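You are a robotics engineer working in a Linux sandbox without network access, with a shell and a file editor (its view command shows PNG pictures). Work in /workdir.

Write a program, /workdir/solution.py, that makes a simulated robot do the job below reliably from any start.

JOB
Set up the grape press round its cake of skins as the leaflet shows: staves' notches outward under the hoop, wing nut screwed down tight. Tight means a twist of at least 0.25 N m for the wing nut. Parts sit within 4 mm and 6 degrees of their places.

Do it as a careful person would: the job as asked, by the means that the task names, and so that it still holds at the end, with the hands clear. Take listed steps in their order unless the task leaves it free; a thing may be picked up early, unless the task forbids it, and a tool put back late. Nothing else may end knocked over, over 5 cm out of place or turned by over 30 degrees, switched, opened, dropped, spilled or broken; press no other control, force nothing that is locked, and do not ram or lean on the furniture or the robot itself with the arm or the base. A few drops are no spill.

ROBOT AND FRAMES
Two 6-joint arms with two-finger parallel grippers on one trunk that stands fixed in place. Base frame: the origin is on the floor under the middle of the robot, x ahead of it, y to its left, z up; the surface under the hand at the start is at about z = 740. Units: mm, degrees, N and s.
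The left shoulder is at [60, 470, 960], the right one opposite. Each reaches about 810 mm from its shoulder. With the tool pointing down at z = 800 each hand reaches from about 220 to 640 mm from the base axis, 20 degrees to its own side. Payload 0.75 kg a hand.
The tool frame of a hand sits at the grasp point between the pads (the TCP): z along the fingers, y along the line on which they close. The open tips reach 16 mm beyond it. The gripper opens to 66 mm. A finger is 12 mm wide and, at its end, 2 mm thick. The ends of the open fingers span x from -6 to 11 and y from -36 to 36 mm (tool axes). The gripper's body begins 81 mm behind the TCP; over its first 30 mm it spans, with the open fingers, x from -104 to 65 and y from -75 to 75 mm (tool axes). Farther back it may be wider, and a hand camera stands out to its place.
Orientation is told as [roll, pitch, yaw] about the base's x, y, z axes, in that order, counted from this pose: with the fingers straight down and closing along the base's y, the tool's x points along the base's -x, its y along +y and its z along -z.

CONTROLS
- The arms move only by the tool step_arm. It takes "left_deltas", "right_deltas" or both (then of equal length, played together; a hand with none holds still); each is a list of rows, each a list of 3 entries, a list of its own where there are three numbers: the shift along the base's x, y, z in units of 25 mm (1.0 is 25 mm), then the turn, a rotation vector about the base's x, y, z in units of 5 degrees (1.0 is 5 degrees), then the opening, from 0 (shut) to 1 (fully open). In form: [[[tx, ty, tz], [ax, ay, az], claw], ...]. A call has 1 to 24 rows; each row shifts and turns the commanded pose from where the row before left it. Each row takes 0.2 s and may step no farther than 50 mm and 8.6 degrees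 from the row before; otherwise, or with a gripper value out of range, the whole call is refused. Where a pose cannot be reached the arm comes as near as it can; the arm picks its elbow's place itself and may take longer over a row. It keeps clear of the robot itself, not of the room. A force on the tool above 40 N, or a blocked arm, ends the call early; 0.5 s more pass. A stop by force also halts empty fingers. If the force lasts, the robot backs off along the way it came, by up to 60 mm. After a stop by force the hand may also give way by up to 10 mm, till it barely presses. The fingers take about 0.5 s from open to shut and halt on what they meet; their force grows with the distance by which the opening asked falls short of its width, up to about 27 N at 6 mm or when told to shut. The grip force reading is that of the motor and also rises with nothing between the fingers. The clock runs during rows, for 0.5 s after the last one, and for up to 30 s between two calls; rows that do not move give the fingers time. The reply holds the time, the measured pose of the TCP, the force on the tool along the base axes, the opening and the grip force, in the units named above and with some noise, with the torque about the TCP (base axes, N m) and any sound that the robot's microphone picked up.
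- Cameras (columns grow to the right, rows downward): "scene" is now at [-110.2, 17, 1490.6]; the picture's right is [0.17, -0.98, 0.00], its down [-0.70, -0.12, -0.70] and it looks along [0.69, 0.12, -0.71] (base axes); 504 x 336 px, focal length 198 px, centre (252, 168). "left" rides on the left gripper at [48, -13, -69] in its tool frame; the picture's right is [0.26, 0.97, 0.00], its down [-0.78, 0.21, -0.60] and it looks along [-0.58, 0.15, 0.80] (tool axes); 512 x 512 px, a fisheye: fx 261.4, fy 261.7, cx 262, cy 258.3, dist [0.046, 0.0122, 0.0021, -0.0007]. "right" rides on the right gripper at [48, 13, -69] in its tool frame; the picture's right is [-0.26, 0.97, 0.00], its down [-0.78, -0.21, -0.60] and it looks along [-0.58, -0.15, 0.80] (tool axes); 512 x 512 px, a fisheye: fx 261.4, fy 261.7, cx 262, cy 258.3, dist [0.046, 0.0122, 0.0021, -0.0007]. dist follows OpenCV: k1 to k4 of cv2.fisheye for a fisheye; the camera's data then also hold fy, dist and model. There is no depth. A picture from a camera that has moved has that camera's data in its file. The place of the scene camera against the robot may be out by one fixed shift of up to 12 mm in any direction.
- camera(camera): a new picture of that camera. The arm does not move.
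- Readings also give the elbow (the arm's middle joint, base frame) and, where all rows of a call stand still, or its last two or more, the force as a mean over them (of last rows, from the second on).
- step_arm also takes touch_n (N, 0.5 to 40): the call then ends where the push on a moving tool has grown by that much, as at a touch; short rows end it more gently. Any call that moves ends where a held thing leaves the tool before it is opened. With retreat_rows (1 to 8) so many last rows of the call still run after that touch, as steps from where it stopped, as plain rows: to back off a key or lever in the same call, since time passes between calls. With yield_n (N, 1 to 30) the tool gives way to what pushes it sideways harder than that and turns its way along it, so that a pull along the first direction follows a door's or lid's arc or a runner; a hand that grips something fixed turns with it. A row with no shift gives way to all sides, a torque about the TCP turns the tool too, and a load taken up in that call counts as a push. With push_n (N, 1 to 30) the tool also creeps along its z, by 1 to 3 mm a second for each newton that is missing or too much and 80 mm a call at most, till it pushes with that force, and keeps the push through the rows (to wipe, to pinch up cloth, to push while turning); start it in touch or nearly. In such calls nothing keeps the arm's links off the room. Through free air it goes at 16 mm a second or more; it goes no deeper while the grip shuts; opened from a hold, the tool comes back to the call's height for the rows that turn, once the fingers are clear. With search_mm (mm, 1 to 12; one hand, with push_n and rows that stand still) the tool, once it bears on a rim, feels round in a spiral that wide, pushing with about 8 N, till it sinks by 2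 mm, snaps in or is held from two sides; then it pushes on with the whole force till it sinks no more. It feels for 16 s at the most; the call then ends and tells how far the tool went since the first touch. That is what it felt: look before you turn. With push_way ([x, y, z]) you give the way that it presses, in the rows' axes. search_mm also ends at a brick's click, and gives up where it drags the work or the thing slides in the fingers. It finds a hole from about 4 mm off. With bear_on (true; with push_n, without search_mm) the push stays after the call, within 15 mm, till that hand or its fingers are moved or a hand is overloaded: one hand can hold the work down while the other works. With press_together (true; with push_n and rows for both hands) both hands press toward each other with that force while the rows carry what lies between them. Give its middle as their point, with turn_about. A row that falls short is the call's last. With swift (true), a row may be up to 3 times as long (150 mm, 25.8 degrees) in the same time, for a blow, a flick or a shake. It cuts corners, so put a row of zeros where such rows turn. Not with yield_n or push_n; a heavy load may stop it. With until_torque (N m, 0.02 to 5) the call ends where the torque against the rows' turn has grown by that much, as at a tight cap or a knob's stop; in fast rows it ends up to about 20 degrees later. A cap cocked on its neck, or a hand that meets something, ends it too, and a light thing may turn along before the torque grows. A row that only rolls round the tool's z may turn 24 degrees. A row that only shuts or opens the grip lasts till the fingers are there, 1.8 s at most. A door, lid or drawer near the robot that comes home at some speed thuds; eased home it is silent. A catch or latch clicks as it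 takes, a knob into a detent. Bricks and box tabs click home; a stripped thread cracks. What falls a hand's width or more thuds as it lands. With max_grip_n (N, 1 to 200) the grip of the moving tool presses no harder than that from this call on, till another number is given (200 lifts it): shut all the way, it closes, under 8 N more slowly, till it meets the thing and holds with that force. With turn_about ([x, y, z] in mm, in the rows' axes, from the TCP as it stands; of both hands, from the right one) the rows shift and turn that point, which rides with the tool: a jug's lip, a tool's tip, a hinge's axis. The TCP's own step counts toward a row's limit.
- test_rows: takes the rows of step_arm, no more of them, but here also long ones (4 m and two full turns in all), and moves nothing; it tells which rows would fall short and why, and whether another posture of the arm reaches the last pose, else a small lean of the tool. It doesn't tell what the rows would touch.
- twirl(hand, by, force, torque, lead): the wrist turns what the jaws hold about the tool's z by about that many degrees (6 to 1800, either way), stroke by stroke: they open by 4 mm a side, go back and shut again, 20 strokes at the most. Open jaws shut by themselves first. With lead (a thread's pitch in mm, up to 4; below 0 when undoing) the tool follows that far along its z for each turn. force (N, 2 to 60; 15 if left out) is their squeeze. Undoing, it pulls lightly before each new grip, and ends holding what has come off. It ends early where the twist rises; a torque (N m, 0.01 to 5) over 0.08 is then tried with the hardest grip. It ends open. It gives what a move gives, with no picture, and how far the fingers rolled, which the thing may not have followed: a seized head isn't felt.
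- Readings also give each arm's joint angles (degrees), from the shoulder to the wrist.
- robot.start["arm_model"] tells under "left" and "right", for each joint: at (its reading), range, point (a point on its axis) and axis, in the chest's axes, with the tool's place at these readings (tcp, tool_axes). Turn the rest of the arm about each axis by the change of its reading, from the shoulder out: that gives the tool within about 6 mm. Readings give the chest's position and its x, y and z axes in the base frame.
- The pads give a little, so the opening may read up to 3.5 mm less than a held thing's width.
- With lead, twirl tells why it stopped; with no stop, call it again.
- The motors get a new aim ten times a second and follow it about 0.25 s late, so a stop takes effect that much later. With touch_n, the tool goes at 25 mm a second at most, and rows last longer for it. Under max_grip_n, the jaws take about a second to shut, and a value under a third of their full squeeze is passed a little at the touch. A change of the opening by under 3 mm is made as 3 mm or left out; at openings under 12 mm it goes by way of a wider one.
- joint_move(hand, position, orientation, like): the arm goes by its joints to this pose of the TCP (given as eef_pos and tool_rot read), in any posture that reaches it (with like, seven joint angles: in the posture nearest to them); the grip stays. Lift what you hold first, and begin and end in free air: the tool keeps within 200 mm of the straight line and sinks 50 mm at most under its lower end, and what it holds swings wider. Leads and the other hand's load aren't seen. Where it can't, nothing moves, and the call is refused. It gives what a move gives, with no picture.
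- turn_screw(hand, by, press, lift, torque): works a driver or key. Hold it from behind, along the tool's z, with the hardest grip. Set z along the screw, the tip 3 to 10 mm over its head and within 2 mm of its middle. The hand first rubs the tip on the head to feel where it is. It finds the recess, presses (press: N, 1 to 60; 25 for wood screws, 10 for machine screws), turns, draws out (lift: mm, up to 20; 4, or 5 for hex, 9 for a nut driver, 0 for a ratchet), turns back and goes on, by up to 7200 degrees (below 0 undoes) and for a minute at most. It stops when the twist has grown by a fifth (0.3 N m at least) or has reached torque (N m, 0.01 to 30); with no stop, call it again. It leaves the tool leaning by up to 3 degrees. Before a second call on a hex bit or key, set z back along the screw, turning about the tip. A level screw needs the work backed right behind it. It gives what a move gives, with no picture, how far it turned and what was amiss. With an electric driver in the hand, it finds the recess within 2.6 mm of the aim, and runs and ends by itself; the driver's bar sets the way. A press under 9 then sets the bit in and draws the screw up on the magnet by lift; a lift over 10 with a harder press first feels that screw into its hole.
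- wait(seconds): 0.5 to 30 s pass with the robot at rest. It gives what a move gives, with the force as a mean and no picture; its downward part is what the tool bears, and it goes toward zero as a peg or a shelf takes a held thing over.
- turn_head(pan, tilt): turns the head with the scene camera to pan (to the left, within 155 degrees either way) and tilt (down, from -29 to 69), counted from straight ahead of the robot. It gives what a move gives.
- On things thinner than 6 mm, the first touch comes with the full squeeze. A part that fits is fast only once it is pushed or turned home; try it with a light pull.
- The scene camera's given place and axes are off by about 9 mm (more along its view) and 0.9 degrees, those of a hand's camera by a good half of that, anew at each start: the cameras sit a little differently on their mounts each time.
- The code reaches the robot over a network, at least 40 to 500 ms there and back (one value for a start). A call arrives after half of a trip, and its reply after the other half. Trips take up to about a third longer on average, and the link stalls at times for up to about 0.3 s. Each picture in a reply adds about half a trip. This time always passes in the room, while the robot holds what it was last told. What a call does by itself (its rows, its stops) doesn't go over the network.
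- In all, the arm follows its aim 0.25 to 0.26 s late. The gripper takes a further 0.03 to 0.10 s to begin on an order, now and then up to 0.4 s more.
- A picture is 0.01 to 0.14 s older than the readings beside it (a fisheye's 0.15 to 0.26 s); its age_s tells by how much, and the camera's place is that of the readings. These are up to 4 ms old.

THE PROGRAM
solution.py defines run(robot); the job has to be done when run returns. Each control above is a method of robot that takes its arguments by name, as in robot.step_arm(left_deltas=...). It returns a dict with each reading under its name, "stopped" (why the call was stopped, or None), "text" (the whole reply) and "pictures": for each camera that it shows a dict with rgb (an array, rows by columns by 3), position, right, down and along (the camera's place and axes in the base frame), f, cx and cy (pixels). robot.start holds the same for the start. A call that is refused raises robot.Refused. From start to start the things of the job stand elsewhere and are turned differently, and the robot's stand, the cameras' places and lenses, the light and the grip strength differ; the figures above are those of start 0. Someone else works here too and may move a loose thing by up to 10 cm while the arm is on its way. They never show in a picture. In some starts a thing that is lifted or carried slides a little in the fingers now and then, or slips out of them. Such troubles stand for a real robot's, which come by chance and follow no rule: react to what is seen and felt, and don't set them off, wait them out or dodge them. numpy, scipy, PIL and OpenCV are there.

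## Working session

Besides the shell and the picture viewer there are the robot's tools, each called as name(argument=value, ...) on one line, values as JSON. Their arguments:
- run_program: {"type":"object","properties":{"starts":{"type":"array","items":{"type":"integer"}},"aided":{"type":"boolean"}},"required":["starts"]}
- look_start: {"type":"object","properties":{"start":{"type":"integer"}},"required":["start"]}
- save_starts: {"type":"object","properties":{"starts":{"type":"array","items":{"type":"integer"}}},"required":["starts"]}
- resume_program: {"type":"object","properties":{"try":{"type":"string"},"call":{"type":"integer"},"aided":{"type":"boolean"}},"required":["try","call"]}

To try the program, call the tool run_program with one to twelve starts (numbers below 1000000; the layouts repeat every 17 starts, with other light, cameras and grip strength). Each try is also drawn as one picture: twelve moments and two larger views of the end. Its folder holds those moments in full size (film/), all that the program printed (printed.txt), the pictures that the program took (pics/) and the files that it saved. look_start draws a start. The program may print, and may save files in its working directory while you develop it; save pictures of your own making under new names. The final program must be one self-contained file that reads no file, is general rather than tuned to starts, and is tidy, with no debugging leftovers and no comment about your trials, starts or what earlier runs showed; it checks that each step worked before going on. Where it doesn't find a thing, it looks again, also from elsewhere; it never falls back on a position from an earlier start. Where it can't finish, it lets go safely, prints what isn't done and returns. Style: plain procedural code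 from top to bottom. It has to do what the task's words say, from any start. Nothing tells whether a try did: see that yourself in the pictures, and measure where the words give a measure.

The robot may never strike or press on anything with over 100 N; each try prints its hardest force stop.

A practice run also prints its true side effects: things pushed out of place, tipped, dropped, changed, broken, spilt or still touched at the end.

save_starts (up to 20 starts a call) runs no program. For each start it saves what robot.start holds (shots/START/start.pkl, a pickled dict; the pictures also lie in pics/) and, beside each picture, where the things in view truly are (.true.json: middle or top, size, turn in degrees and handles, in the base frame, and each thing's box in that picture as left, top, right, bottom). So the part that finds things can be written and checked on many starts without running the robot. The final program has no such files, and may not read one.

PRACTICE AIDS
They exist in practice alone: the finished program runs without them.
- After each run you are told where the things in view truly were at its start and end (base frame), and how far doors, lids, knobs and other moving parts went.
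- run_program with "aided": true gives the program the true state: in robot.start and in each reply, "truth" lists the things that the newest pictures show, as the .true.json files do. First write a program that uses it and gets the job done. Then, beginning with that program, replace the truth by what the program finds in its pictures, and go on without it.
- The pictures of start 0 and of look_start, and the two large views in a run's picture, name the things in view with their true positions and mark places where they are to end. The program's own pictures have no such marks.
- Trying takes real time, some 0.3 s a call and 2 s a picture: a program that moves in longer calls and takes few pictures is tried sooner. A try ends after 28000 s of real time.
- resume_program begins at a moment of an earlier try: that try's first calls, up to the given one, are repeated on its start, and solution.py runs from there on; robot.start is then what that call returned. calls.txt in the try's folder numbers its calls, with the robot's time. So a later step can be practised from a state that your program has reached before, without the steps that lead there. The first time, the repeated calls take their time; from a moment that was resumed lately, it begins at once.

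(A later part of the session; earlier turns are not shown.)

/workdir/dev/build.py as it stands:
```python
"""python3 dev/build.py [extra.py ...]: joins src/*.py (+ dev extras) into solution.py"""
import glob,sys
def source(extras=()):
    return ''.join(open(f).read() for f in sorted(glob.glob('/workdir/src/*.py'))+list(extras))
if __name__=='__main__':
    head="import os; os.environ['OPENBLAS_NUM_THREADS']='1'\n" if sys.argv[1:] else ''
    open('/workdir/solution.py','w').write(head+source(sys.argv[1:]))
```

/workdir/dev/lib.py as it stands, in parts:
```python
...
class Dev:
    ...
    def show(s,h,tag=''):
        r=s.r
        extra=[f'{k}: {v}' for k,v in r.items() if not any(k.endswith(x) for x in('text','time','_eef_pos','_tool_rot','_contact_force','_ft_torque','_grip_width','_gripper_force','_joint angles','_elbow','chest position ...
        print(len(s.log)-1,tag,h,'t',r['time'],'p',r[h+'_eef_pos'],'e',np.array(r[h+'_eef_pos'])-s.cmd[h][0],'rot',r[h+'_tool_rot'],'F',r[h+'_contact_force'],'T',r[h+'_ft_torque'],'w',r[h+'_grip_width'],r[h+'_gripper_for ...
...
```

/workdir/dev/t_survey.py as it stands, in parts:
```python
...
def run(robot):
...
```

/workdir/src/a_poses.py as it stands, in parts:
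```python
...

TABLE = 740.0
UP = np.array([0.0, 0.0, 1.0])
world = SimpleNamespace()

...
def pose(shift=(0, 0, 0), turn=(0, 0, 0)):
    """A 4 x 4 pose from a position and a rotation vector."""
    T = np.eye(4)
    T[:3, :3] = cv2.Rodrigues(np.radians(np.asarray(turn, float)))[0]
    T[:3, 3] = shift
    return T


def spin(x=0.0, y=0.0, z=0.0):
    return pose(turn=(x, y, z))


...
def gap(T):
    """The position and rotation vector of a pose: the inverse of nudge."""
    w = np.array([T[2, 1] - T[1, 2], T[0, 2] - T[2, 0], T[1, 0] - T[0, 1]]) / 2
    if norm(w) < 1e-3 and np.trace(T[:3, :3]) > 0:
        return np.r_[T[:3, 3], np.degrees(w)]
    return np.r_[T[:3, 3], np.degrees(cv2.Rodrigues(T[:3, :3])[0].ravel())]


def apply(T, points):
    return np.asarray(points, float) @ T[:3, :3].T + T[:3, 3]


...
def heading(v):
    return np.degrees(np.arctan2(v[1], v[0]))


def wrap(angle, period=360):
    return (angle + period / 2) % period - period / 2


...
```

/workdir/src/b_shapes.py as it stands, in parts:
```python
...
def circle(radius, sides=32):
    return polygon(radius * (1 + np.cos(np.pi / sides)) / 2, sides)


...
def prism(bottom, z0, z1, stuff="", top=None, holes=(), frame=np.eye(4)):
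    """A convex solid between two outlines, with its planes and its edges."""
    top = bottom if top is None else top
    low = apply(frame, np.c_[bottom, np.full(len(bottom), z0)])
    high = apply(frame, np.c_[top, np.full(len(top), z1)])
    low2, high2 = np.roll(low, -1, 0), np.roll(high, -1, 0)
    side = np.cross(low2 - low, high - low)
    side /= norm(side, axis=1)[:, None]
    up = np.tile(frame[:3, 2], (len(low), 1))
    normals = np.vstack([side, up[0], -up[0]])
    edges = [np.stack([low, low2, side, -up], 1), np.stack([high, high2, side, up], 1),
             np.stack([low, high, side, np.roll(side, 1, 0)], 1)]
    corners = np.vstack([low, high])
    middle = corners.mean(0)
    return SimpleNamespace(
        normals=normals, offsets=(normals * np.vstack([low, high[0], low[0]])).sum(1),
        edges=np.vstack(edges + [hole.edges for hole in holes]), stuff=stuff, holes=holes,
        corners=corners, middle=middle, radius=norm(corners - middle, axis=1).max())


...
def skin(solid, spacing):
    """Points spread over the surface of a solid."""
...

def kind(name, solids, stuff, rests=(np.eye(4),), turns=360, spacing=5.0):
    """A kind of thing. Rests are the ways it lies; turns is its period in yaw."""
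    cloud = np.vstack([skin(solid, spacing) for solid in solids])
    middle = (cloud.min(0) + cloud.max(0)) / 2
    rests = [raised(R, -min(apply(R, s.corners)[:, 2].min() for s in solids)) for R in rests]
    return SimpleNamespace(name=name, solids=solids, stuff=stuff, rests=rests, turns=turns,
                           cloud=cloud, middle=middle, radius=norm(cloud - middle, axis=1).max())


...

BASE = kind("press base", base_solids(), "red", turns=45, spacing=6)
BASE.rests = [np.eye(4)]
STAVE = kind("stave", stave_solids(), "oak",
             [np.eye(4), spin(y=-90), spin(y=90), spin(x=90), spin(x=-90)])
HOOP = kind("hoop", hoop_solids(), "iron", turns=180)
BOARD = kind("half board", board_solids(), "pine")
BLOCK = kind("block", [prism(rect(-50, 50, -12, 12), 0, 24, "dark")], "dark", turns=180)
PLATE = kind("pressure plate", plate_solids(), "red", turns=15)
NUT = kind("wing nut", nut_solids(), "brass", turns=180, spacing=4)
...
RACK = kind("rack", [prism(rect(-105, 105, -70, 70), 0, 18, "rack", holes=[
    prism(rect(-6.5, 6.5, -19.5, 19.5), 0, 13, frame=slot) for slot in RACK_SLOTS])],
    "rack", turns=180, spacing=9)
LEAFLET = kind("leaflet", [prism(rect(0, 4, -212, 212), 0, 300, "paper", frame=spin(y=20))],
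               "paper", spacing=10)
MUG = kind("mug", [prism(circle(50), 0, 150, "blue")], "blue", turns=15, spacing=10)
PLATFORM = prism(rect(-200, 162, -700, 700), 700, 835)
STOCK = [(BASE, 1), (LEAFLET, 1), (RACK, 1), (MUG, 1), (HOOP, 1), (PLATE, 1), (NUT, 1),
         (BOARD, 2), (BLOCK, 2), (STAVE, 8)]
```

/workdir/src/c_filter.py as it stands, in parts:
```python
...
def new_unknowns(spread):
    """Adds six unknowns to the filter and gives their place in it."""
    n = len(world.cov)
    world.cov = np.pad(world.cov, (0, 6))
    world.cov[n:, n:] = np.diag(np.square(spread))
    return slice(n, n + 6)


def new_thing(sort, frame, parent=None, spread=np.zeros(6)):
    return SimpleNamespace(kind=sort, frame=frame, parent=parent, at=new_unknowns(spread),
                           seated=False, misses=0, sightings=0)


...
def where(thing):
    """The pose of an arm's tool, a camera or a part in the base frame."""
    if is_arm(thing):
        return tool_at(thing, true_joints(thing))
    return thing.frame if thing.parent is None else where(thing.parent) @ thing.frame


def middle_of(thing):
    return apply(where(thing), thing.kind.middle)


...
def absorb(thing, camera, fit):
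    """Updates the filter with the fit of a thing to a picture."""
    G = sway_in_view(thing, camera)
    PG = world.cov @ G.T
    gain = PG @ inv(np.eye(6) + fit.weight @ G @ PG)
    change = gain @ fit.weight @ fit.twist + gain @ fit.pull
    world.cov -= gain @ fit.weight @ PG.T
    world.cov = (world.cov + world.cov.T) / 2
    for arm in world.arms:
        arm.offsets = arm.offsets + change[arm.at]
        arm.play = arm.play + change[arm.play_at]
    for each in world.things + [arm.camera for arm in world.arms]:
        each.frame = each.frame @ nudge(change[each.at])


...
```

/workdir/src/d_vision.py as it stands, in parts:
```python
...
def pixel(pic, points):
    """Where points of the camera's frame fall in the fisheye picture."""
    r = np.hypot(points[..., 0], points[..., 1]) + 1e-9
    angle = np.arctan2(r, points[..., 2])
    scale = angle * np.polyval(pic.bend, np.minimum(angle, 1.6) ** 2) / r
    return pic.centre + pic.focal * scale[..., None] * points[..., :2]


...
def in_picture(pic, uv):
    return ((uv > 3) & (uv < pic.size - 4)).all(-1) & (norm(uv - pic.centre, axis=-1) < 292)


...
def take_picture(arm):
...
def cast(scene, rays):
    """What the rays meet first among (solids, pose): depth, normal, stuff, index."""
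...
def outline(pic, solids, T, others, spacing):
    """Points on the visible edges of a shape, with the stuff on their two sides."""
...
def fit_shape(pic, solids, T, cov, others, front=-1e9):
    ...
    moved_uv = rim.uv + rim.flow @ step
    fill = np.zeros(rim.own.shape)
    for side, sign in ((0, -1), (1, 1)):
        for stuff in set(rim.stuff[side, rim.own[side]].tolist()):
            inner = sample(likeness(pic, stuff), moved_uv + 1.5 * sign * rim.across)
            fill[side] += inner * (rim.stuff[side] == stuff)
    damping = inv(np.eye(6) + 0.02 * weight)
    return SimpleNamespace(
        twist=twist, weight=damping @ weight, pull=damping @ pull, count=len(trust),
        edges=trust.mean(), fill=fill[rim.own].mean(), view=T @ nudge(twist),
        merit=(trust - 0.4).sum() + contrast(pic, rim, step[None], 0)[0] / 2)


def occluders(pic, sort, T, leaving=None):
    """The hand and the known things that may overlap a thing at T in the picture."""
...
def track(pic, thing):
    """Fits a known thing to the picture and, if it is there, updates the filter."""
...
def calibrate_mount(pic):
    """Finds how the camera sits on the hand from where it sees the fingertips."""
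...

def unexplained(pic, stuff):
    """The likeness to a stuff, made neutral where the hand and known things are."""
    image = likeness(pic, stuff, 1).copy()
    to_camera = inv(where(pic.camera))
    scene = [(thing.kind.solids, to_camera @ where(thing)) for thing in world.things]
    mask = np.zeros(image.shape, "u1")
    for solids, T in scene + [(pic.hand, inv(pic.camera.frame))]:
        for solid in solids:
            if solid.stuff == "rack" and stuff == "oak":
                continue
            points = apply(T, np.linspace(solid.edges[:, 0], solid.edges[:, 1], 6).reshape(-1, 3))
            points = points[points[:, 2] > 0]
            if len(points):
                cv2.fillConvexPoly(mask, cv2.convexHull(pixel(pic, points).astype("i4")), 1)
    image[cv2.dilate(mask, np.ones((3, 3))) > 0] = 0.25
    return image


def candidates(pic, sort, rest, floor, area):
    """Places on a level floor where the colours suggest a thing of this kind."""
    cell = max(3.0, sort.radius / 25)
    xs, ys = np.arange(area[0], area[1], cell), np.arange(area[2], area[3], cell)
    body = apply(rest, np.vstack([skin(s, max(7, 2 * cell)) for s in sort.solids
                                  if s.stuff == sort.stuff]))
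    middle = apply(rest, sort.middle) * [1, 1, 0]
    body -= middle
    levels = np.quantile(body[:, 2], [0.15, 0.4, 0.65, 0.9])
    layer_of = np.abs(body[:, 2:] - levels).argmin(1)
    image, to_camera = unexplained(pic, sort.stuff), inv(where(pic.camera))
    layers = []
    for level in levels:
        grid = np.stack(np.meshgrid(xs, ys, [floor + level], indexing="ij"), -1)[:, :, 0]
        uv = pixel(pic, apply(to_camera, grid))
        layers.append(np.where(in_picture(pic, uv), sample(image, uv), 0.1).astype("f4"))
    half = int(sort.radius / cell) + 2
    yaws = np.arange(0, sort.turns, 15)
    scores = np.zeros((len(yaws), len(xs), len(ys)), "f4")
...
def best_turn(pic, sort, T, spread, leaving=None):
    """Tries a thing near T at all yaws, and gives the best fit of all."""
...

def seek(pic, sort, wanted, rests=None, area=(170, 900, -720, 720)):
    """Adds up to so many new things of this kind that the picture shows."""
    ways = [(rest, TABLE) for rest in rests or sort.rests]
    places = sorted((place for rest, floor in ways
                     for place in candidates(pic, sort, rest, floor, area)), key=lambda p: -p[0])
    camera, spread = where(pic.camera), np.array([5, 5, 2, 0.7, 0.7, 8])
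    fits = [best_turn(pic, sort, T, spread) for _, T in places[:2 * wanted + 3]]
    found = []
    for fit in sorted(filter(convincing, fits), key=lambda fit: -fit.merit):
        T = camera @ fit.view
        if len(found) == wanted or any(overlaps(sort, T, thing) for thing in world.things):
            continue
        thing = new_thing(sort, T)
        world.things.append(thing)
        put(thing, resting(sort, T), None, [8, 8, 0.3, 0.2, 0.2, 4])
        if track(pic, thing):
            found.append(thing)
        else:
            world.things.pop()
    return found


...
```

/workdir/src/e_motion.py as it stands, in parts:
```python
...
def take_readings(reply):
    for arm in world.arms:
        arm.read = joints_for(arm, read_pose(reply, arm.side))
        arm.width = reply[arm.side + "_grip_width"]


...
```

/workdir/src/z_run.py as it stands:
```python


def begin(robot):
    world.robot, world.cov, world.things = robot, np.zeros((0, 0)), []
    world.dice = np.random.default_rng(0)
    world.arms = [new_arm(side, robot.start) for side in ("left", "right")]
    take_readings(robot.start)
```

run_program(starts=[17,18,19,20,21,22], aided=true)

```text
start 17: the program ran to its end; ended at 44 s after 27 calls; force stops 0; side effects: none; picture: runs/012_start17/film.png
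truly, at the start (base frame, mm): press base middle [419.0, 3.0, 840.0], turned -100.0 degrees; oak stave middle [609.0, 217.0, 791.0], turned -164.0 degrees; oak stave middle [596.0, 80.0, 791.0], turned -170.0 degrees; oak stave middle [418.0, 432.0, 791.0], turned -111.0 degrees; oak stave middle [359.0, 499.0, 791.0], turned -89.0 degrees; oak stave middle [639.0, -93.0, 791.0], turned 100.0 degrees; oak stave middle [609.0, 300.0, 791.0], turned 114.0 degrees; oak stave middle [512.0, 182.0, 791.0], turned 172.0 degrees; oak stave middle [559.0, 172.0, 791.0], turned -29.0 degrees; iron hoop middle [336.0, -242.0, 749.0], turned 84.0 degrees; half board middle [566.0, -164.0, 760.0], turned -99.0 degrees; dark block middle [526.0, -312.0, 752.0], turned -29.0 degrees; half board middle [635.0, -330.0, 760.0], turned -1.0 degrees; dark block middle [470.0, -478.0, 752.0], turned 54.0 degrees; pressure plate middle [369.0, -408.0, 750.0], turned -166.0 degrees; wing nut middle [516.0, 256.0, 757.0], turned -6.0 degrees
truly, at the end (base frame, mm): press base middle [419.0, 3.0, 840.0], turned -100.0 degrees; oak stave middle [609.0, 217.0, 791.0], turned -164.0 degrees; oak stave middle [596.0, 80.0, 791.0], turned -170.0 degrees; oak stave middle [418.0, 432.0, 791.0], turned -111.0 degrees; oak stave middle [359.0, 499.0, 791.0], turned -89.0 degrees; oak stave middle [639.0, -93.0, 791.0], turned 100.0 degrees; oak stave middle [609.0, 300.0, 791.0], turned 114.0 degrees; oak stave middle [512.0, 182.0, 791.0], turned 172.0 degrees; oak stave middle [559.0, 172.0, 791.0], turned -29.0 degrees; iron hoop middle [336.0, -242.0, 749.0], turned 84.0 degrees; half board middle [566.0, -164.0, 760.0], turned -99.0 degrees; dark block middle [526.0, -312.0, 752.0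], turned -29.0 degrees; half board middle [635.0, -330.0, 760.0], turned -1.0 degrees; dark block middle [470.0, -478.0, 752.0], turned 54.0 degrees; pressure plate middle [369.0, -408.0, 750.0], turned -166.0 degrees; wing nut middle [516.0, 256.0, 757.0], turned -6.0 degrees

start 18: the program ran to its end; ended at 44 s after 27 calls; force stops 0; side effects: none; picture: runs/012_start18/film.png
truly, at the start (base frame, mm): press base middle [451.0, -44.0, 840.0], turned -88.0 degrees; oak stave middle [339.0, 393.0, 791.0], turned 7.0 degrees; oak stave middle [614.0, -9.0, 791.0], turned 152.0 degrees; oak stave middle [309.0, 28.0, 791.0], turned -65.0 degrees; oak stave middle [620.0, 179.0, 791.0], turned 109.0 degrees; oak stave middle [565.0, 423.0, 791.0], turned 65.0 degrees; oak stave middle [630.0, 345.0, 791.0], turned 169.0 degrees; oak stave middle [311.0, 215.0, 791.0], turned 173.0 degrees; oak stave middle [596.0, 137.0, 791.0], turned 111.0 degrees; iron hoop middle [359.0, -289.0, 749.0], turned -88.0 degrees; half board middle [632.0, -275.0, 760.0], turned -70.0 degrees; dark block middle [540.0, -399.0, 752.0], turned -35.0 degrees; half board middle [665.0, -403.0, 760.0], turned 58.0 degrees; dark block middle [419.0, -475.0, 752.0], turned 173.0 degrees; pressure plate middle [459.0, -569.0, 750.0], turned 38.0 degrees; wing nut middle [624.0, 254.0, 757.0], turned -125.0 degrees
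truly, at the end (base frame, mm): press base middle [451.0, -44.0, 840.0], turned -88.0 degrees; oak stave middle [339.0, 393.0, 791.0], turned 7.0 degrees; oak stave middle [614.0, -9.0, 791.0], turned 152.0 degrees; oak stave middle [309.0, 28.0, 791.0], turned -65.0 degrees; oak stave middle [620.0, 179.0, 791.0], turned 109.0 degrees; oak stave middle [565.0, 423.0, 791.0], turned 65.0 degrees; oak stave middle [630.0, 345.0, 791.0], turned 169.0 degrees; oak stave middle [311.0, 215.0, 791.0], turned 173.0 degrees; oak stave middle [596.0, 137.0, 791.0], turned 111.0 degrees; iron hoop middle [359.0, -289.0, 749.0], turned -88.0 degrees; half board middle [632.0, -275.0, 760.0], turned -70.0 degrees; dark block middle [540.0, -399.0, 752.0], turned -35.0 degrees; half board middle [665.0, -403.0, 760.0], turned 58.0 degrees; dark block middle [419.0, -475.0, 752.0], turned 173.0 degrees; pressure plate middle [459.0, -569.0, 750.0], turned 38.0 degrees; wing nut middle [624.0, 254.0, 757.0], turned -125.0 degrees

start 19: the program ran to its end; ended at 42 s after 27 calls; force stops 0; side effects: none; picture: runs/012_start19/film.png
truly, at the start (base frame, mm): press base middle [367.0, -8.0, 840.0], turned -94.0 degrees; oak stave middle [545.0, 164.0, 791.0], turned -133.0 degrees; oak stave middle [364.0, 379.0, 791.0], turned 102.0 degrees; oak stave middle [529.0, 265.0, 791.0], turned -96.0 degrees; oak stave middle [452.0, 421.0, 791.0], turned 55.0 degrees; oak stave middle [223.0, -50.0, 791.0], turned 30.0 degrees; oak stave middle [425.0, 127.0, 791.0], turned 91.0 degrees; oak stave middle [456.0, 266.0, 791.0], turned -121.0 degrees; oak stave middle [445.0, 198.0, 791.0], turned 122.0 degrees; iron hoop middle [272.0, -273.0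, 749.0], turned -86.0 degrees; half board middle [431.0, -173.0, 760.0], turned -83.0 degrees; dark block middle [536.0, -280.0, 752.0], turned -68.0 degrees; half board middle [451.0, -391.0, 760.0], turned 1.0 degrees; dark block middle [305.0, -527.0, 752.0], turned -48.0 degrees; pressure plate middle [559.0, -530.0, 750.0], turned 104.0 degrees; wing nut middle [538.0, -134.0, 757.0], turned -96.0 degrees
truly, at the end (base frame, mm): press base middle [367.0, -8.0, 840.0], turned -94.0 degrees; oak stave middle [545.0, 164.0, 791.0], turned -133.0 degrees; oak stave middle [364.0, 379.0, 791.0], turned 102.0 degrees; oak stave middle [529.0, 265.0, 791.0], turned -96.0 degrees; oak stave middle [452.0, 421.0, 791.0], turned 55.0 degrees; oak stave middle [223.0, -50.0, 791.0], turned 30.0 degrees; oak stave middle [425.0, 127.0, 791.0], turned 91.0 degrees; oak stave middle [456.0, 266.0, 791.0], turned -121.0 degrees; oak stave middle [445.0, 198.0, 791.0], turned 122.0 degrees; iron hoop middle [272.0, -273.0, 749.0], turned -86.0 degrees; half board middle [431.0, -173.0, 760.0], turned -83.0 degrees; dark block middle [536.0, -280.0, 752.0], turned -68.0 degrees; half board middle [451.0, -391.0, 760.0], turned 1.0 degrees; dark block middle [305.0, -527.0, 752.0], turned -48.0 degrees; pressure plate middle [559.0, -530.0, 750.0], turned 104.0 degrees; wing nut middle [538.0, -134.0, 757.0], turned -96.0 degrees

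start 20: the program ran to its end; ended at 53 s after 27 calls; force stops 0; side effects: none; picture: runs/012_start20/film.png
truly, at the start (base frame, mm): press base middle [474.0, -27.0, 840.0], turned -89.0 degrees; oak stave middle [488.0, 141.0, 791.0], turned 60.0 degrees; oak stave middle [324.0, -63.0, 791.0], turned -15.0 degrees; oak stave middle [484.0, 201.0, 791.0], turned -40.0 degrees; oak stave middle [304.0, 12.0, 791.0], turned 0.0 degrees; oak stave middle [490.0, 331.0, 791.0], turned -16.0 degrees; oak stave middle [527.0, 259.0, 791.0], turned 78.0 degrees; oak stave middle [316.0, 383.0, 791.0], turned 26.0 degrees; oak stave middle [391.0, 395.0, 791.0], turned 50.0 degrees; iron hoop middle [309.0, -257.0, 749.0], turned -94.0 degrees; half board middle [531.0, -184.0, 760.0], turned -102.0 degrees; dark block middle [534.0, -461.0, 752.0], turned -2.0 degrees; half board middle [482.0, -293.0, 760.0], turned 112.0 degrees; dark block middle [341.0, -489.0, 752.0], turned -40.0 degrees; pressure plate middle [434.0, -392.0, 750.0], turned -3.0 degrees; wing nut middle [593.0, 170.0, 757.0], turned -77.0 degrees
truly, at the end (base frame, mm): press base middle [474.0, -27.0, 840.0], turned -89.0 degrees; oak stave middle [488.0, 141.0, 791.0], turned 60.0 degrees; oak stave middle [324.0, -63.0, 791.0], turned -15.0 degrees; oak stave middle [484.0, 201.0, 791.0], turned -40.0 degrees; oak stave middle [304.0, 12.0, 791.0], turned 0.0 degrees; oak stave middle [490.0, 331.0, 791.0], turned -16.0 degrees; oak stave middle [527.0, 259.0, 791.0], turned 78.0 degrees; oak stave middle [316.0, 383.0, 791.0], turned 26.0 degrees; oak stave middle [391.0, 395.0, 791.0], turned 50.0 degrees; iron hoop middle [309.0, -257.0, 749.0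], turned -94.0 degrees; half board middle [531.0, -184.0, 760.0], turned -102.0 degrees; dark block middle [534.0, -461.0, 752.0], turned -2.0 degrees; half board middle [482.0, -293.0, 760.0], turned 112.0 degrees; dark block middle [341.0, -489.0, 752.0], turned -40.0 degrees; pressure plate middle [434.0, -392.0, 750.0], turned -3.0 degrees; wing nut middle [593.0, 170.0, 757.0], turned -77.0 degrees

start 21: the program ran to its end; ended at 42 s after 27 calls; force stops 0; side effects: none; picture: runs/012_start21/film.png
truly, at the start (base frame, mm): press base middle [500.0, -39.0, 840.0], turned 80.0 degrees; oak stave middle [323.0, 92.0, 791.0], turned -153.0 degrees; oak stave middle [400.0, 113.0, 791.0], turned 60.0 degrees; oak stave middle [519.0, 335.0, 791.0], turned -25.0 degrees; oak stave middle [411.0, 439.0, 791.0], turned -169.0 degrees; oak stave middle [452.0, 367.0, 791.0], turned 86.0 degrees; oak stave middle [511.0, 216.0, 791.0], turned 175.0 degrees; oak stave middle [319.0, 389.0, 791.0], turned 159.0 degrees; oak stave middle [648.0, 127.0, 791.0], turned 63.0 degrees; iron hoop middle [385.0, -287.0, 749.0], turned -87.0 degrees; half board middle [606.0, -224.0, 760.0], turned -86.0 degrees; dark block middle [505.0, -333.0, 752.0], turned 87.0 degrees; half board middle [614.0, -323.0, 760.0], turned -67.0 degrees; dark block middle [599.0, -432.0, 752.0], turned -138.0 degrees; pressure plate middle [423.0, -488.0, 750.0], turned -9.0 degrees; wing nut middle [619.0, 194.0, 757.0], turned -107.0 degrees
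truly, at the end (base frame, mm): press base middle [500.0, -39.0, 840.0], turned 80.0 degrees; oak stave middle [323.0, 92.0, 791.0], turned -153.0 degrees; oak stave middle [400.0, 113.0, 791.0], turned 60.0 degrees; oak stave middle [519.0, 335.0, 791.0], turned -25.0 degrees; oak stave middle [411.0, 439.0, 791.0], turned -169.0 degrees; oak stave middle [452.0, 367.0, 791.0], turned 86.0 degrees; oak stave middle [511.0, 216.0, 791.0], turned 175.0 degrees; oak stave middle [319.0, 389.0, 791.0], turned 159.0 degrees; oak stave middle [648.0, 127.0, 791.0], turned 63.0 degrees; iron hoop middle [385.0, -287.0, 749.0], turned -87.0 degrees; half board middle [606.0, -224.0, 760.0], turned -86.0 degrees; dark block middle [505.0, -333.0, 752.0], turned 87.0 degrees; half board middle [614.0, -323.0, 760.0], turned -67.0 degrees; dark block middle [599.0, -432.0, 752.0], turned -138.0 degrees; pressure plate middle [423.0, -488.0, 750.0], turned -9.0 degrees; wing nut middle [619.0, 194.0, 757.0], turned -107.0 degrees

start 22: the program ran to its end; ended at 51 s after 27 calls; force stops 0; side effects: none; picture: runs/012_start22/film.png
truly, at the start (base frame, mm): press base middle [522.0, 55.0, 840.0], turned 180.0 degrees; oak stave middle [310.0, 68.0, 791.0], turned -6.0 degrees; oak stave middle [376.0, 120.0, 791.0], turned 149.0 degrees; oak stave middle [464.0, 202.0, 791.0], turned 3.0 degrees; oak stave middle [639.0, 426.0, 791.0], turned -11.0 degrees; oak stave middle [437.0, 486.0, 791.0], turned -106.0 degrees; oak stave middle [540.0, 269.0, 791.0], turned -149.0 degrees; oak stave middle [570.0, 347.0, 791.0], turned -33.0 degrees; oak stave middle [639.0, 362.0, 791.0], turned -120.0 degrees; iron hoop middle [388.0, -176.0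, 749.0], turned -112.0 degrees; half board middle [571.0, -115.0, 760.0], turned -92.0 degrees; dark block middle [577.0, -426.0, 752.0], turned 72.0 degrees; half board middle [585.0, -233.0, 760.0], turned -101.0 degrees; dark block middle [415.0, -402.0, 752.0], turned 96.0 degrees; pressure plate middle [328.0, -352.0, 750.0], turned 8.0 degrees; wing nut middle [607.0, 250.0, 757.0], turned 160.0 degrees
truly, at the end (base frame, mm): press base middle [522.0, 55.0, 840.0], turned 180.0 degrees; oak stave middle [310.0, 68.0, 791.0], turned -6.0 degrees; oak stave middle [376.0, 120.0, 791.0], turned 149.0 degrees; oak stave middle [464.0, 202.0, 791.0], turned 3.0 degrees; oak stave middle [639.0, 426.0, 791.0], turned -11.0 degrees; oak stave middle [437.0, 486.0, 791.0], turned -106.0 degrees; oak stave middle [540.0, 269.0, 791.0], turned -149.0 degrees; oak stave middle [570.0, 347.0, 791.0], turned -33.0 degrees; oak stave middle [639.0, 362.0, 791.0], turned -120.0 degrees; iron hoop middle [388.0, -176.0, 749.0], turned -112.0 degrees; half board middle [571.0, -115.0, 760.0], turned -92.0 degrees; dark block middle [577.0, -426.0, 752.0], turned 72.0 degrees; half board middle [585.0, -233.0, 760.0], turned -101.0 degrees; dark block middle [415.0, -402.0, 752.0], turned 96.0 degrees; pressure plate middle [328.0, -352.0, 750.0], turned 8.0 degrees; wing nut middle [607.0, 250.0, 757.0], turned 160.0 degrees
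```

```bash
cd /workdir && python3 - <<'E'
def sub(f,a,b,n=1):
    s=open(f).read();assert a in s,(f,a);open(f,'w').write(s.replace(a,b) if n==0 else s.replace(a,b,n))
sub('src/b_shapes.py','''    return SimpleNamespace(name=name, solids=solids, stuff=stuff, rests=rests, turns=turns,
                           cloud=cloud, middle=middle, radius=norm(cloud - middle, axis=1).max())''','''    return SimpleNamespace(
        name=name, solids=solids, stuff=solids[0].stuff, rests=rests, turns=turns, cloud=cloud,
        marks=cloud[::2], middle=middle, radius=norm(cloud - middle, axis=1).max())''')
sub('src/b_shapes.py','def kind(name, solids, stuff, rests','def kind(name, solids, rests')
import re
s=open('src/b_shapes.py').read()
s=re.sub(r'(_solids\(\)|\)\]\)?\]?),\s+"(red|oak|iron|pine|dark|brass|rack|paper|blue)"',r'\1',s[s.index('BASE = kind'):]).join([s[:s.index('BASE = kind')],''])
s=s.replace('BASE.rests = [np.eye(4)]\n','BASE.rests, BASE.marks = [np.eye(4)], BASE.cloud[norm(BASE.cloud[:, :2], axis=1) > 80]\n')
open('src/b_shapes.py','w').write(s);print(s[s.index('BASE = kind'):])
sub('src/d_vision.py','''    body = apply(rest, np.vstack([skin(s, max(7, 2 * cell)) for s in sort.solids
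                                  if s.stuff == sort.stuff]))
    middle = apply(rest, sort.middle) * [1, 1, 0]
    body -= middle
''','''    middle = apply(rest, sort.middle) * [1, 1, 0]
    body = apply(rest, sort.marks) - middle
''')
sub('src/d_vision.py','def unexplained(pic, stuff):','def unexplained(pic, stuff, leaving):')
sub('src/d_vision.py','''    scene = [(thing.kind.solids, to_camera @ where(thing)) for thing in world.things]
''','''    scene = [(thing.kind.solids, to_camera @ where(thing)) for thing in world.things
             if thing is not leaving]
''')
sub('src/d_vision.py','def candidates(pic, sort, rest, floor, area):','def candidates(pic, sort, rest, floor, area, leaving=None):')
sub('src/d_vision.py','unexplained(pic, sort.stuff), inv','unexplained(pic, sort.stuff, leaving), inv')
sub('src/d_vision.py','area=(170, 900, -720, 720)','area=TABLE_AREA')
sub('src/a_poses.py','TABLE = 740.0\n','TABLE = 740.0\nTABLE_AREA = (170, 950, -720, 720)\n')
sub('src/c_filter.py','''    change = gain @ fit.weight @ fit.twist + gain @ fit.pull
''','''    change = gain @ (fit.weight @ gap(inv(where(thing)) @ where(camera) @ fit.view) + fit.pull)
''')
sub('src/d_vision.py','twist=twist, weight=damping','weight=damping')
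open('src/d_vision.py','a').write('''

def find_base(pic):
    """Finds the press base anywhere in the picture, even with an uncalibrated arm."""
    base = world.base
    places = sorted(candidates(pic, BASE, np.eye(4), TABLE, TABLE_AREA, base), key=lambda p: -p[0])
    fits = [best_turn(pic, BASE, T, np.array([10, 10, 15, 3, 3, 8]), base) for _, T in places[:2]]
    fit = max(filter(convincing, fits), key=lambda fit: fit.merit, default=None)
    if fit is None:
        return False
    T = where(pic.camera) @ fit.view
    yaw = heading((inv(where(base)) @ T)[:3, 0])
    fit.view = fit.view @ spin(z=wrap(yaw, 45) - yaw)
    fit.weight, fit.pull = np.diag([0.1, 0.1, 0.1, 1, 1, 1]), np.zeros(6)
    absorb(base, pic.camera, fit)
    return track(pic, base)


def in_sight(pic, thing, farthest):
    """The share of a thing that the picture should show."""
    T = where(thing)
    points = apply(inv(where(pic.camera)) @ T, thing.kind.cloud[::len(thing.kind.cloud) // 40])
    distance = norm(points, axis=1)
    framed = in_picture(pic, pixel(pic, points)) & (distance < farthest)
    if not framed.any():
        return 0.0
    depth = cast(occluders(pic, thing.kind, T, thing), points / distance[:, None])[0]
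    return (framed & (depth > distance - 3)).mean()


def things_of(sort):
    return [thing for thing in world.things if thing.kind is sort]


def take_stock(pic):
    """Follows the known things in a picture, drops those that are gone, and seeks the missing."""
    eye = where(pic.camera)[:3, 3]
    for thing in sorted(world.things, key=lambda thing: norm(middle_of(thing) - eye)):
        if thing.kind is BASE or thing.parent is not None:
            continue
        share = in_sight(pic, thing, 450 + 2 * thing.kind.radius)
        if share > 0.4 and not track(pic, thing) and share > 0.7:
            thing.misses += 1
            if thing.misses >= min(thing.sightings, 2):
                world.things.remove(thing)
    for sort, count in STOCK:
        if len(things_of(sort)) < count:
            seek(pic, sort, count - len(things_of(sort)))
''')
sub('src/b_shapes.py','STOCK = [(BASE, 1), (LEAFLET, 1), (RACK, 1), (MUG, 1), (HOOP, 1), (PLATE, 1), (NUT, 1),\n         (BOARD, 2),','STOCK = [(LEAFLET, 1), (RACK, 1), (MUG, 1), (HOOP, 1), (PLATE, 1), (NUT, 1),\n         (BOARD, 2),')
sub('src/c_filter.py','''    return SimpleNamespace(kind=sort, frame=frame, parent=parent, at=new_unknowns(spread),
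                           seated=False, misses=0, sightings=0)''','''    return SimpleNamespace(at=new_unknowns(spread), kind=sort, frame=frame, parent=parent,
                           misses=0, sightings=0)''')
open('src/z_run.py','a').write('''    world.base = new_thing(BASE, pose((450, 0, TABLE)), None, [150, 150, 0.3, 0.1, 0.1, 20])
    world.things.append(world.base)
''')
E
cat > dev/h.py <<'E'
"""offline harness: from h import *; S = the solution's namespace"""
import os; os.environ['OPENBLAS_NUM_THREADS']='1'
import sys,pickle,time,glob; sys.path.insert(0,'/workdir/dev')
import build
open('/workdir/tmp/sol.py','w').write(build.source());sys.path.insert(0,'/workdir/tmp')
from sol import *
import sol
cv2.setNumThreads(1)
np.set_printoptions(precision=1,suppress=True,linewidth=170)
def load(run):
    out=[]
    with open(glob.glob(f'/workdir/runs/{run}*/log.pkl')[0] if not run.endswith('.pkl') else run,'rb') as f:
        while 1:
            try: out.append(pickle.load(f))
            except EOFError: return out
NAMES={'press base':BASE,'oak stave':STAVE,'iron hoop':HOOP,'half board':BOARD,'dark block':BLOCK,'pressure plate':PLATE,'wing nut':NUT,'stave holder':RACK}
def compare(truth,things=None):
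    out=[];free=list(things or world.things)
    for t in truth:
        k=NAMES.get(t['name']);c=[a for a in free if a.kind is k]
        a=min(c,key=lambda a:norm(middle_of(a)-t['centre']),default=None)
        if a is None or norm(middle_of(a)-t['centre'])>40: out.append(f"MISS {t['name']} {t['centre']}");continue
        free.remove(a);d=middle_of(a)-t['centre'];y=wrap(heading(where(a)[:3,0])-t['yaw'],k.turns) if k is not PLATE else 0
        out.append(f"{k.name[:2]}({d[0]:.0f},{d[1]:.0f},{y:.0f})"+('L' if where(a)[2,2]<.9 else ''))
    return ' '.join(out+[f"{'EXTRA ' if a.kind in NAMES.values() and a.kind is not RACK else ''}{a.kind.name[:4]}{where(a)[:2,3].round()}{heading(where(a)[:3,0]):.0f}" for a in free])
def drawn(pic,things=None,size=512,box=None):
    im=(255*(pic.smooth[:,:,::-1]/255.)**0.65).astype('u1')
    c,h=(np.array([256,256.]),256) if box is None else box
    s=size/(2*h);M=np.array([[s,0,size/2-s*c[0]],[0,s,size/2-s*c[1]]]);im=cv2.warpAffine(im,M,(size,size),flags=cv2.INTER_CUBIC)
    for t in world.things if things is None else things:
        T=where(t);r=outline(pic,t.kind.solids,inv(where(pic.camera))@T,occluders(pic,t.kind,T,t),3 if s<2 else 2)
        for u in r.uv@M[:,:2].T+M[:,2]: cv2.circle(im,(int(round(u[0])),int(round(u[1]))),0 if s<3 else 1,(0,255,0),-1)
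    return im[::-1,::-1].copy()
def sheet(ims,c,name='/workdir/tmp/a.png'):
    ims=list(ims)
    while len(ims)%c: ims.append(ims[0]*0)
    cv2.imwrite(name,np.vstack([np.hstack(ims[i:i+c]) for i in range(0,len(ims),c)]))
E
cat > dev/sv.py <<'E'
from h import *
def survey(run,draw=False):
    L=load(run);rb=SimpleNamespace(start=L[0][2]);begin(rb);ims=[];t0=time.time();n={}
    for name,k,r in L[1:]:
        if name!='camera': take_readings(r);continue
        arm=world.arms[k['camera']=='right'];rb.camera=lambda camera:r
        pic=take_picture(arm);n[arm.side]=n.get(arm.side,0)+1
        if n[arm.side]==1: calibrate_mount(pic)
        ok=(n[arm.side]>1 and in_sight(pic,world.base,700)>0.3 and track(pic,world.base)) or (n[arm.side]<3 and find_base(pic))
        if n[arm.side]>2: take_stock(pic)
        if draw: print(arm.side,ok,arm.offsets,arm.play,gap(where(world.base))[[0,1,5]],len(world.things),round(time.time()-t0,1));ims.append(drawn(pic,size=375))
    print(run,round(time.time()-t0),compare(L[0][2]['truth']))
    if draw: sheet(ims,4)
for r in sys.argv[1:]: survey(r,len(sys.argv)==2)
E
python3 dev/sv.py 012_start17
```

```text
BASE = kind("press base", base_solids(), turns=45, spacing=6)
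BASE.rests, BASE.marks = [np.eye(4)], BASE.cloud[norm(BASE.cloud[:, :2], axis=1) > 80]
STAVE = kind("stave", stave_solids(),
             [np.eye(4), spin(y=-90), spin(y=90), spin(x=90), spin(x=-90)])
HOOP = kind("hoop", hoop_solids(), turns=180)
BOARD = kind("half board", board_solids())
BLOCK = kind("block", [prism(rect(-50, 50, -12, 12), 0, 24, "dark")], turns=180)
PLATE = kind("pressure plate", plate_solids(), turns=15)
NUT = kind("wing nut", nut_solids(), turns=180, spacing=4)
RACK_SLOTS = [pose((x, y, 5), (0, 0, 0)) for x in (-78, -26, 26, 78) for y in (-37.5, 37.5)]
RACK = kind("rack", [prism(rect(-105, 105, -70, 70), 0, 18, "rack", holes=[
    prism(rect(-6.5, 6.5, -19.5, 19.5), 0, 13, frame=slot) for slot in RACK_SLOTS])], turns=180, spacing=9)
LEAFLET = kind("leaflet", [prism(rect(0, 4, -212, 212), 0, 300, "paper", frame=spin(y=20))], spacing=10)
MUG = kind("mug", [prism(circle(50), 0, 150, "blue")], turns=15, spacing=10)
PLATFORM = prism(rect(-200, 162, -700, 700), 700, 835)
STOCK = [(BASE, 1), (LEAFLET, 1), (RACK, 1), (MUG, 1), (HOOP, 1), (PLATE, 1), (NUT, 1),
         (BOARD, 2), (BLOCK, 2), (STAVE, 8)]

left True [-0.4  0.8 -0.8  6.4 -1.   2.8] [-0.   0.  -0.   0.1 -0.   0. ] [409.  -24.3 -12.9] 1 0.3
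left True [-0.3  0.3 -0.4  6.1 -1.1  3.3] [-0.  -0.  -0.  -0.1 -0.1  0.1] [408.4 -22.2 -12.5] 1 0.4
left True [-4.2 -2.   2.1  6.  -1.1  2.8] [ 0.  -0.1  0.1  0.1  0.2 -0. ] [432.5  10.5  -9.1] 15 7.8
left True [-3.2 -1.1  0.8  5.4 -0.8  4.3] [ 0.2 -0.   0.  -0.   0.   0.2] [435.3   7.   -8.9] 17 11.9
left True [-3.1 -0.7  0.4  5.5 -0.7  4.6] [ 0.   0.2 -0.3  0.2  0.2  0.1] [436.5   5.7  -8.7] 17 15.9
left False [-3.1 -0.7  0.4  5.6 -0.7  4.5] [ 0.   0.1 -0.2  0.3  0.1 -0. ] [436.6   5.5  -8.6] 17 16.2
right True [-3.3  2.2 -1.9  1.7  1.4 -4.6] [-0.   0.  -0.   0.   0.  -0.1] [435.4   5.2  -8.8] 17 16.5
right True [-3.2  1.3 -1.2  1.3  1.5 -4.1] [-0.1 -0.2 -0.1 -0.4  0.2 -0. ] [433.2   4.4  -9.2] 17 16.6
right True [-1.8  1.  -1.3  1.1  2.2 -2.5] [ 0.2  0.1 -0.2  0.4 -0.  -0.3] [428.8   2.8  -9.7] 18 17.4
right True [-2.2  0.3 -0.5  1.3  1.9 -3.1] [-0.2 -0.1 -0.  -0.1  0.2 -0.4] [426.9   1.3  -9.8] 19 17.7
right True [-1.9  0.4 -0.4  1.3  1.8 -2.5] [-0.2  0.8 -0.2 -0.2 -0.7 -0.1] [424.7   1.5 -10.1] 19 17.8
right False [-1.9  0.5 -0.5  1.3  1.9 -2.5] [-0.1  0.6 -0.3 -0.1 -0.4 -0.1] [424.4   1.6 -10.1] 19 17.9
012_start17 18 pr(5,-2,-0) MISS oak stave [609.0, 217.0, 791.0] MISS oak stave [596.0, 80.0, 791.0] st(4,1,1) st(2,1,-1) st(7,-3,-3) st(7,1,1) st(6,-1,-0) st(6,-1,-2) ho(6,-2,3) ha(5,-2,0) bl(5,-2,1) ha(6,-4,-1) MISS dark block [470.0, -478.0, 752.0] pr(5,-3,0) wi(5,-0,-0) leaf[684. 194.]2 rack[386. 287.]90 EXTRA bloc[649. 189.]146 EXTRA stav[601. 293.]83 EXTRA stav[608. 234.]59 mug[ 810. -388.]-2
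```

```bash
cd /workdir; ls; ls src dev runs; wc -l src/*.py dev/*.py
```

```text
dev
pics
runs
shots
solution.py
src
start0
tmp
dev:
__pycache__
build.py
bundle.py
cal0.py
camfit.py
dim.pkl
fing.pkl
fing.py
fit.py
fr0.py
fr1.py
g0.py
h.py
k0.py
lib.py
m0.py
mont.py
rec.py
shapes.py
show.py
show2.py
sv.py
t_survey.py
tr.py
v1.py
v2.py
v3.py
v4.py
vis.py

runs:
002_start1
003_start15
004_start15
005_start15
006_start4
006_start9
007_start15
008_start15
009_start15
010_start15
011_start15
012_start17
012_start18
012_start19
012_start20
012_start21
012_start22
x007a
x007b

src:
a_poses.py
b_shapes.py
c_filter.py
d_vision.py
e_motion.py
z_run.py
   73 src/a_poses.py
  152 src/b_shapes.py
  157 src/c_filter.py
  439 src/d_vision.py
  105 src/e_motion.py
    9 src/z_run.py
    7 dev/build.py
   70 dev/bundle.py
   26 dev/cal0.py
   34 dev/camfit.py
   45 dev/fing.py
   96 dev/fit.py
   23 dev/fr0.py
   24 dev/fr1.py
   20 dev/g0.py
   37 dev/h.py
   20 dev/k0.py
  125 dev/lib.py
   17 dev/m0.py
   14 dev/mont.py
   11 dev/rec.py
   29 dev/shapes.py
    9 dev/show.py
   15 dev/show2.py
   14 dev/sv.py
   13 dev/t_survey.py
    9 dev/tr.py
   11 dev/v1.py
   11 dev/v2.py
   11 dev/v3.py
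   15 dev/v4.py
  122 dev/vis.py
 1763 total
```

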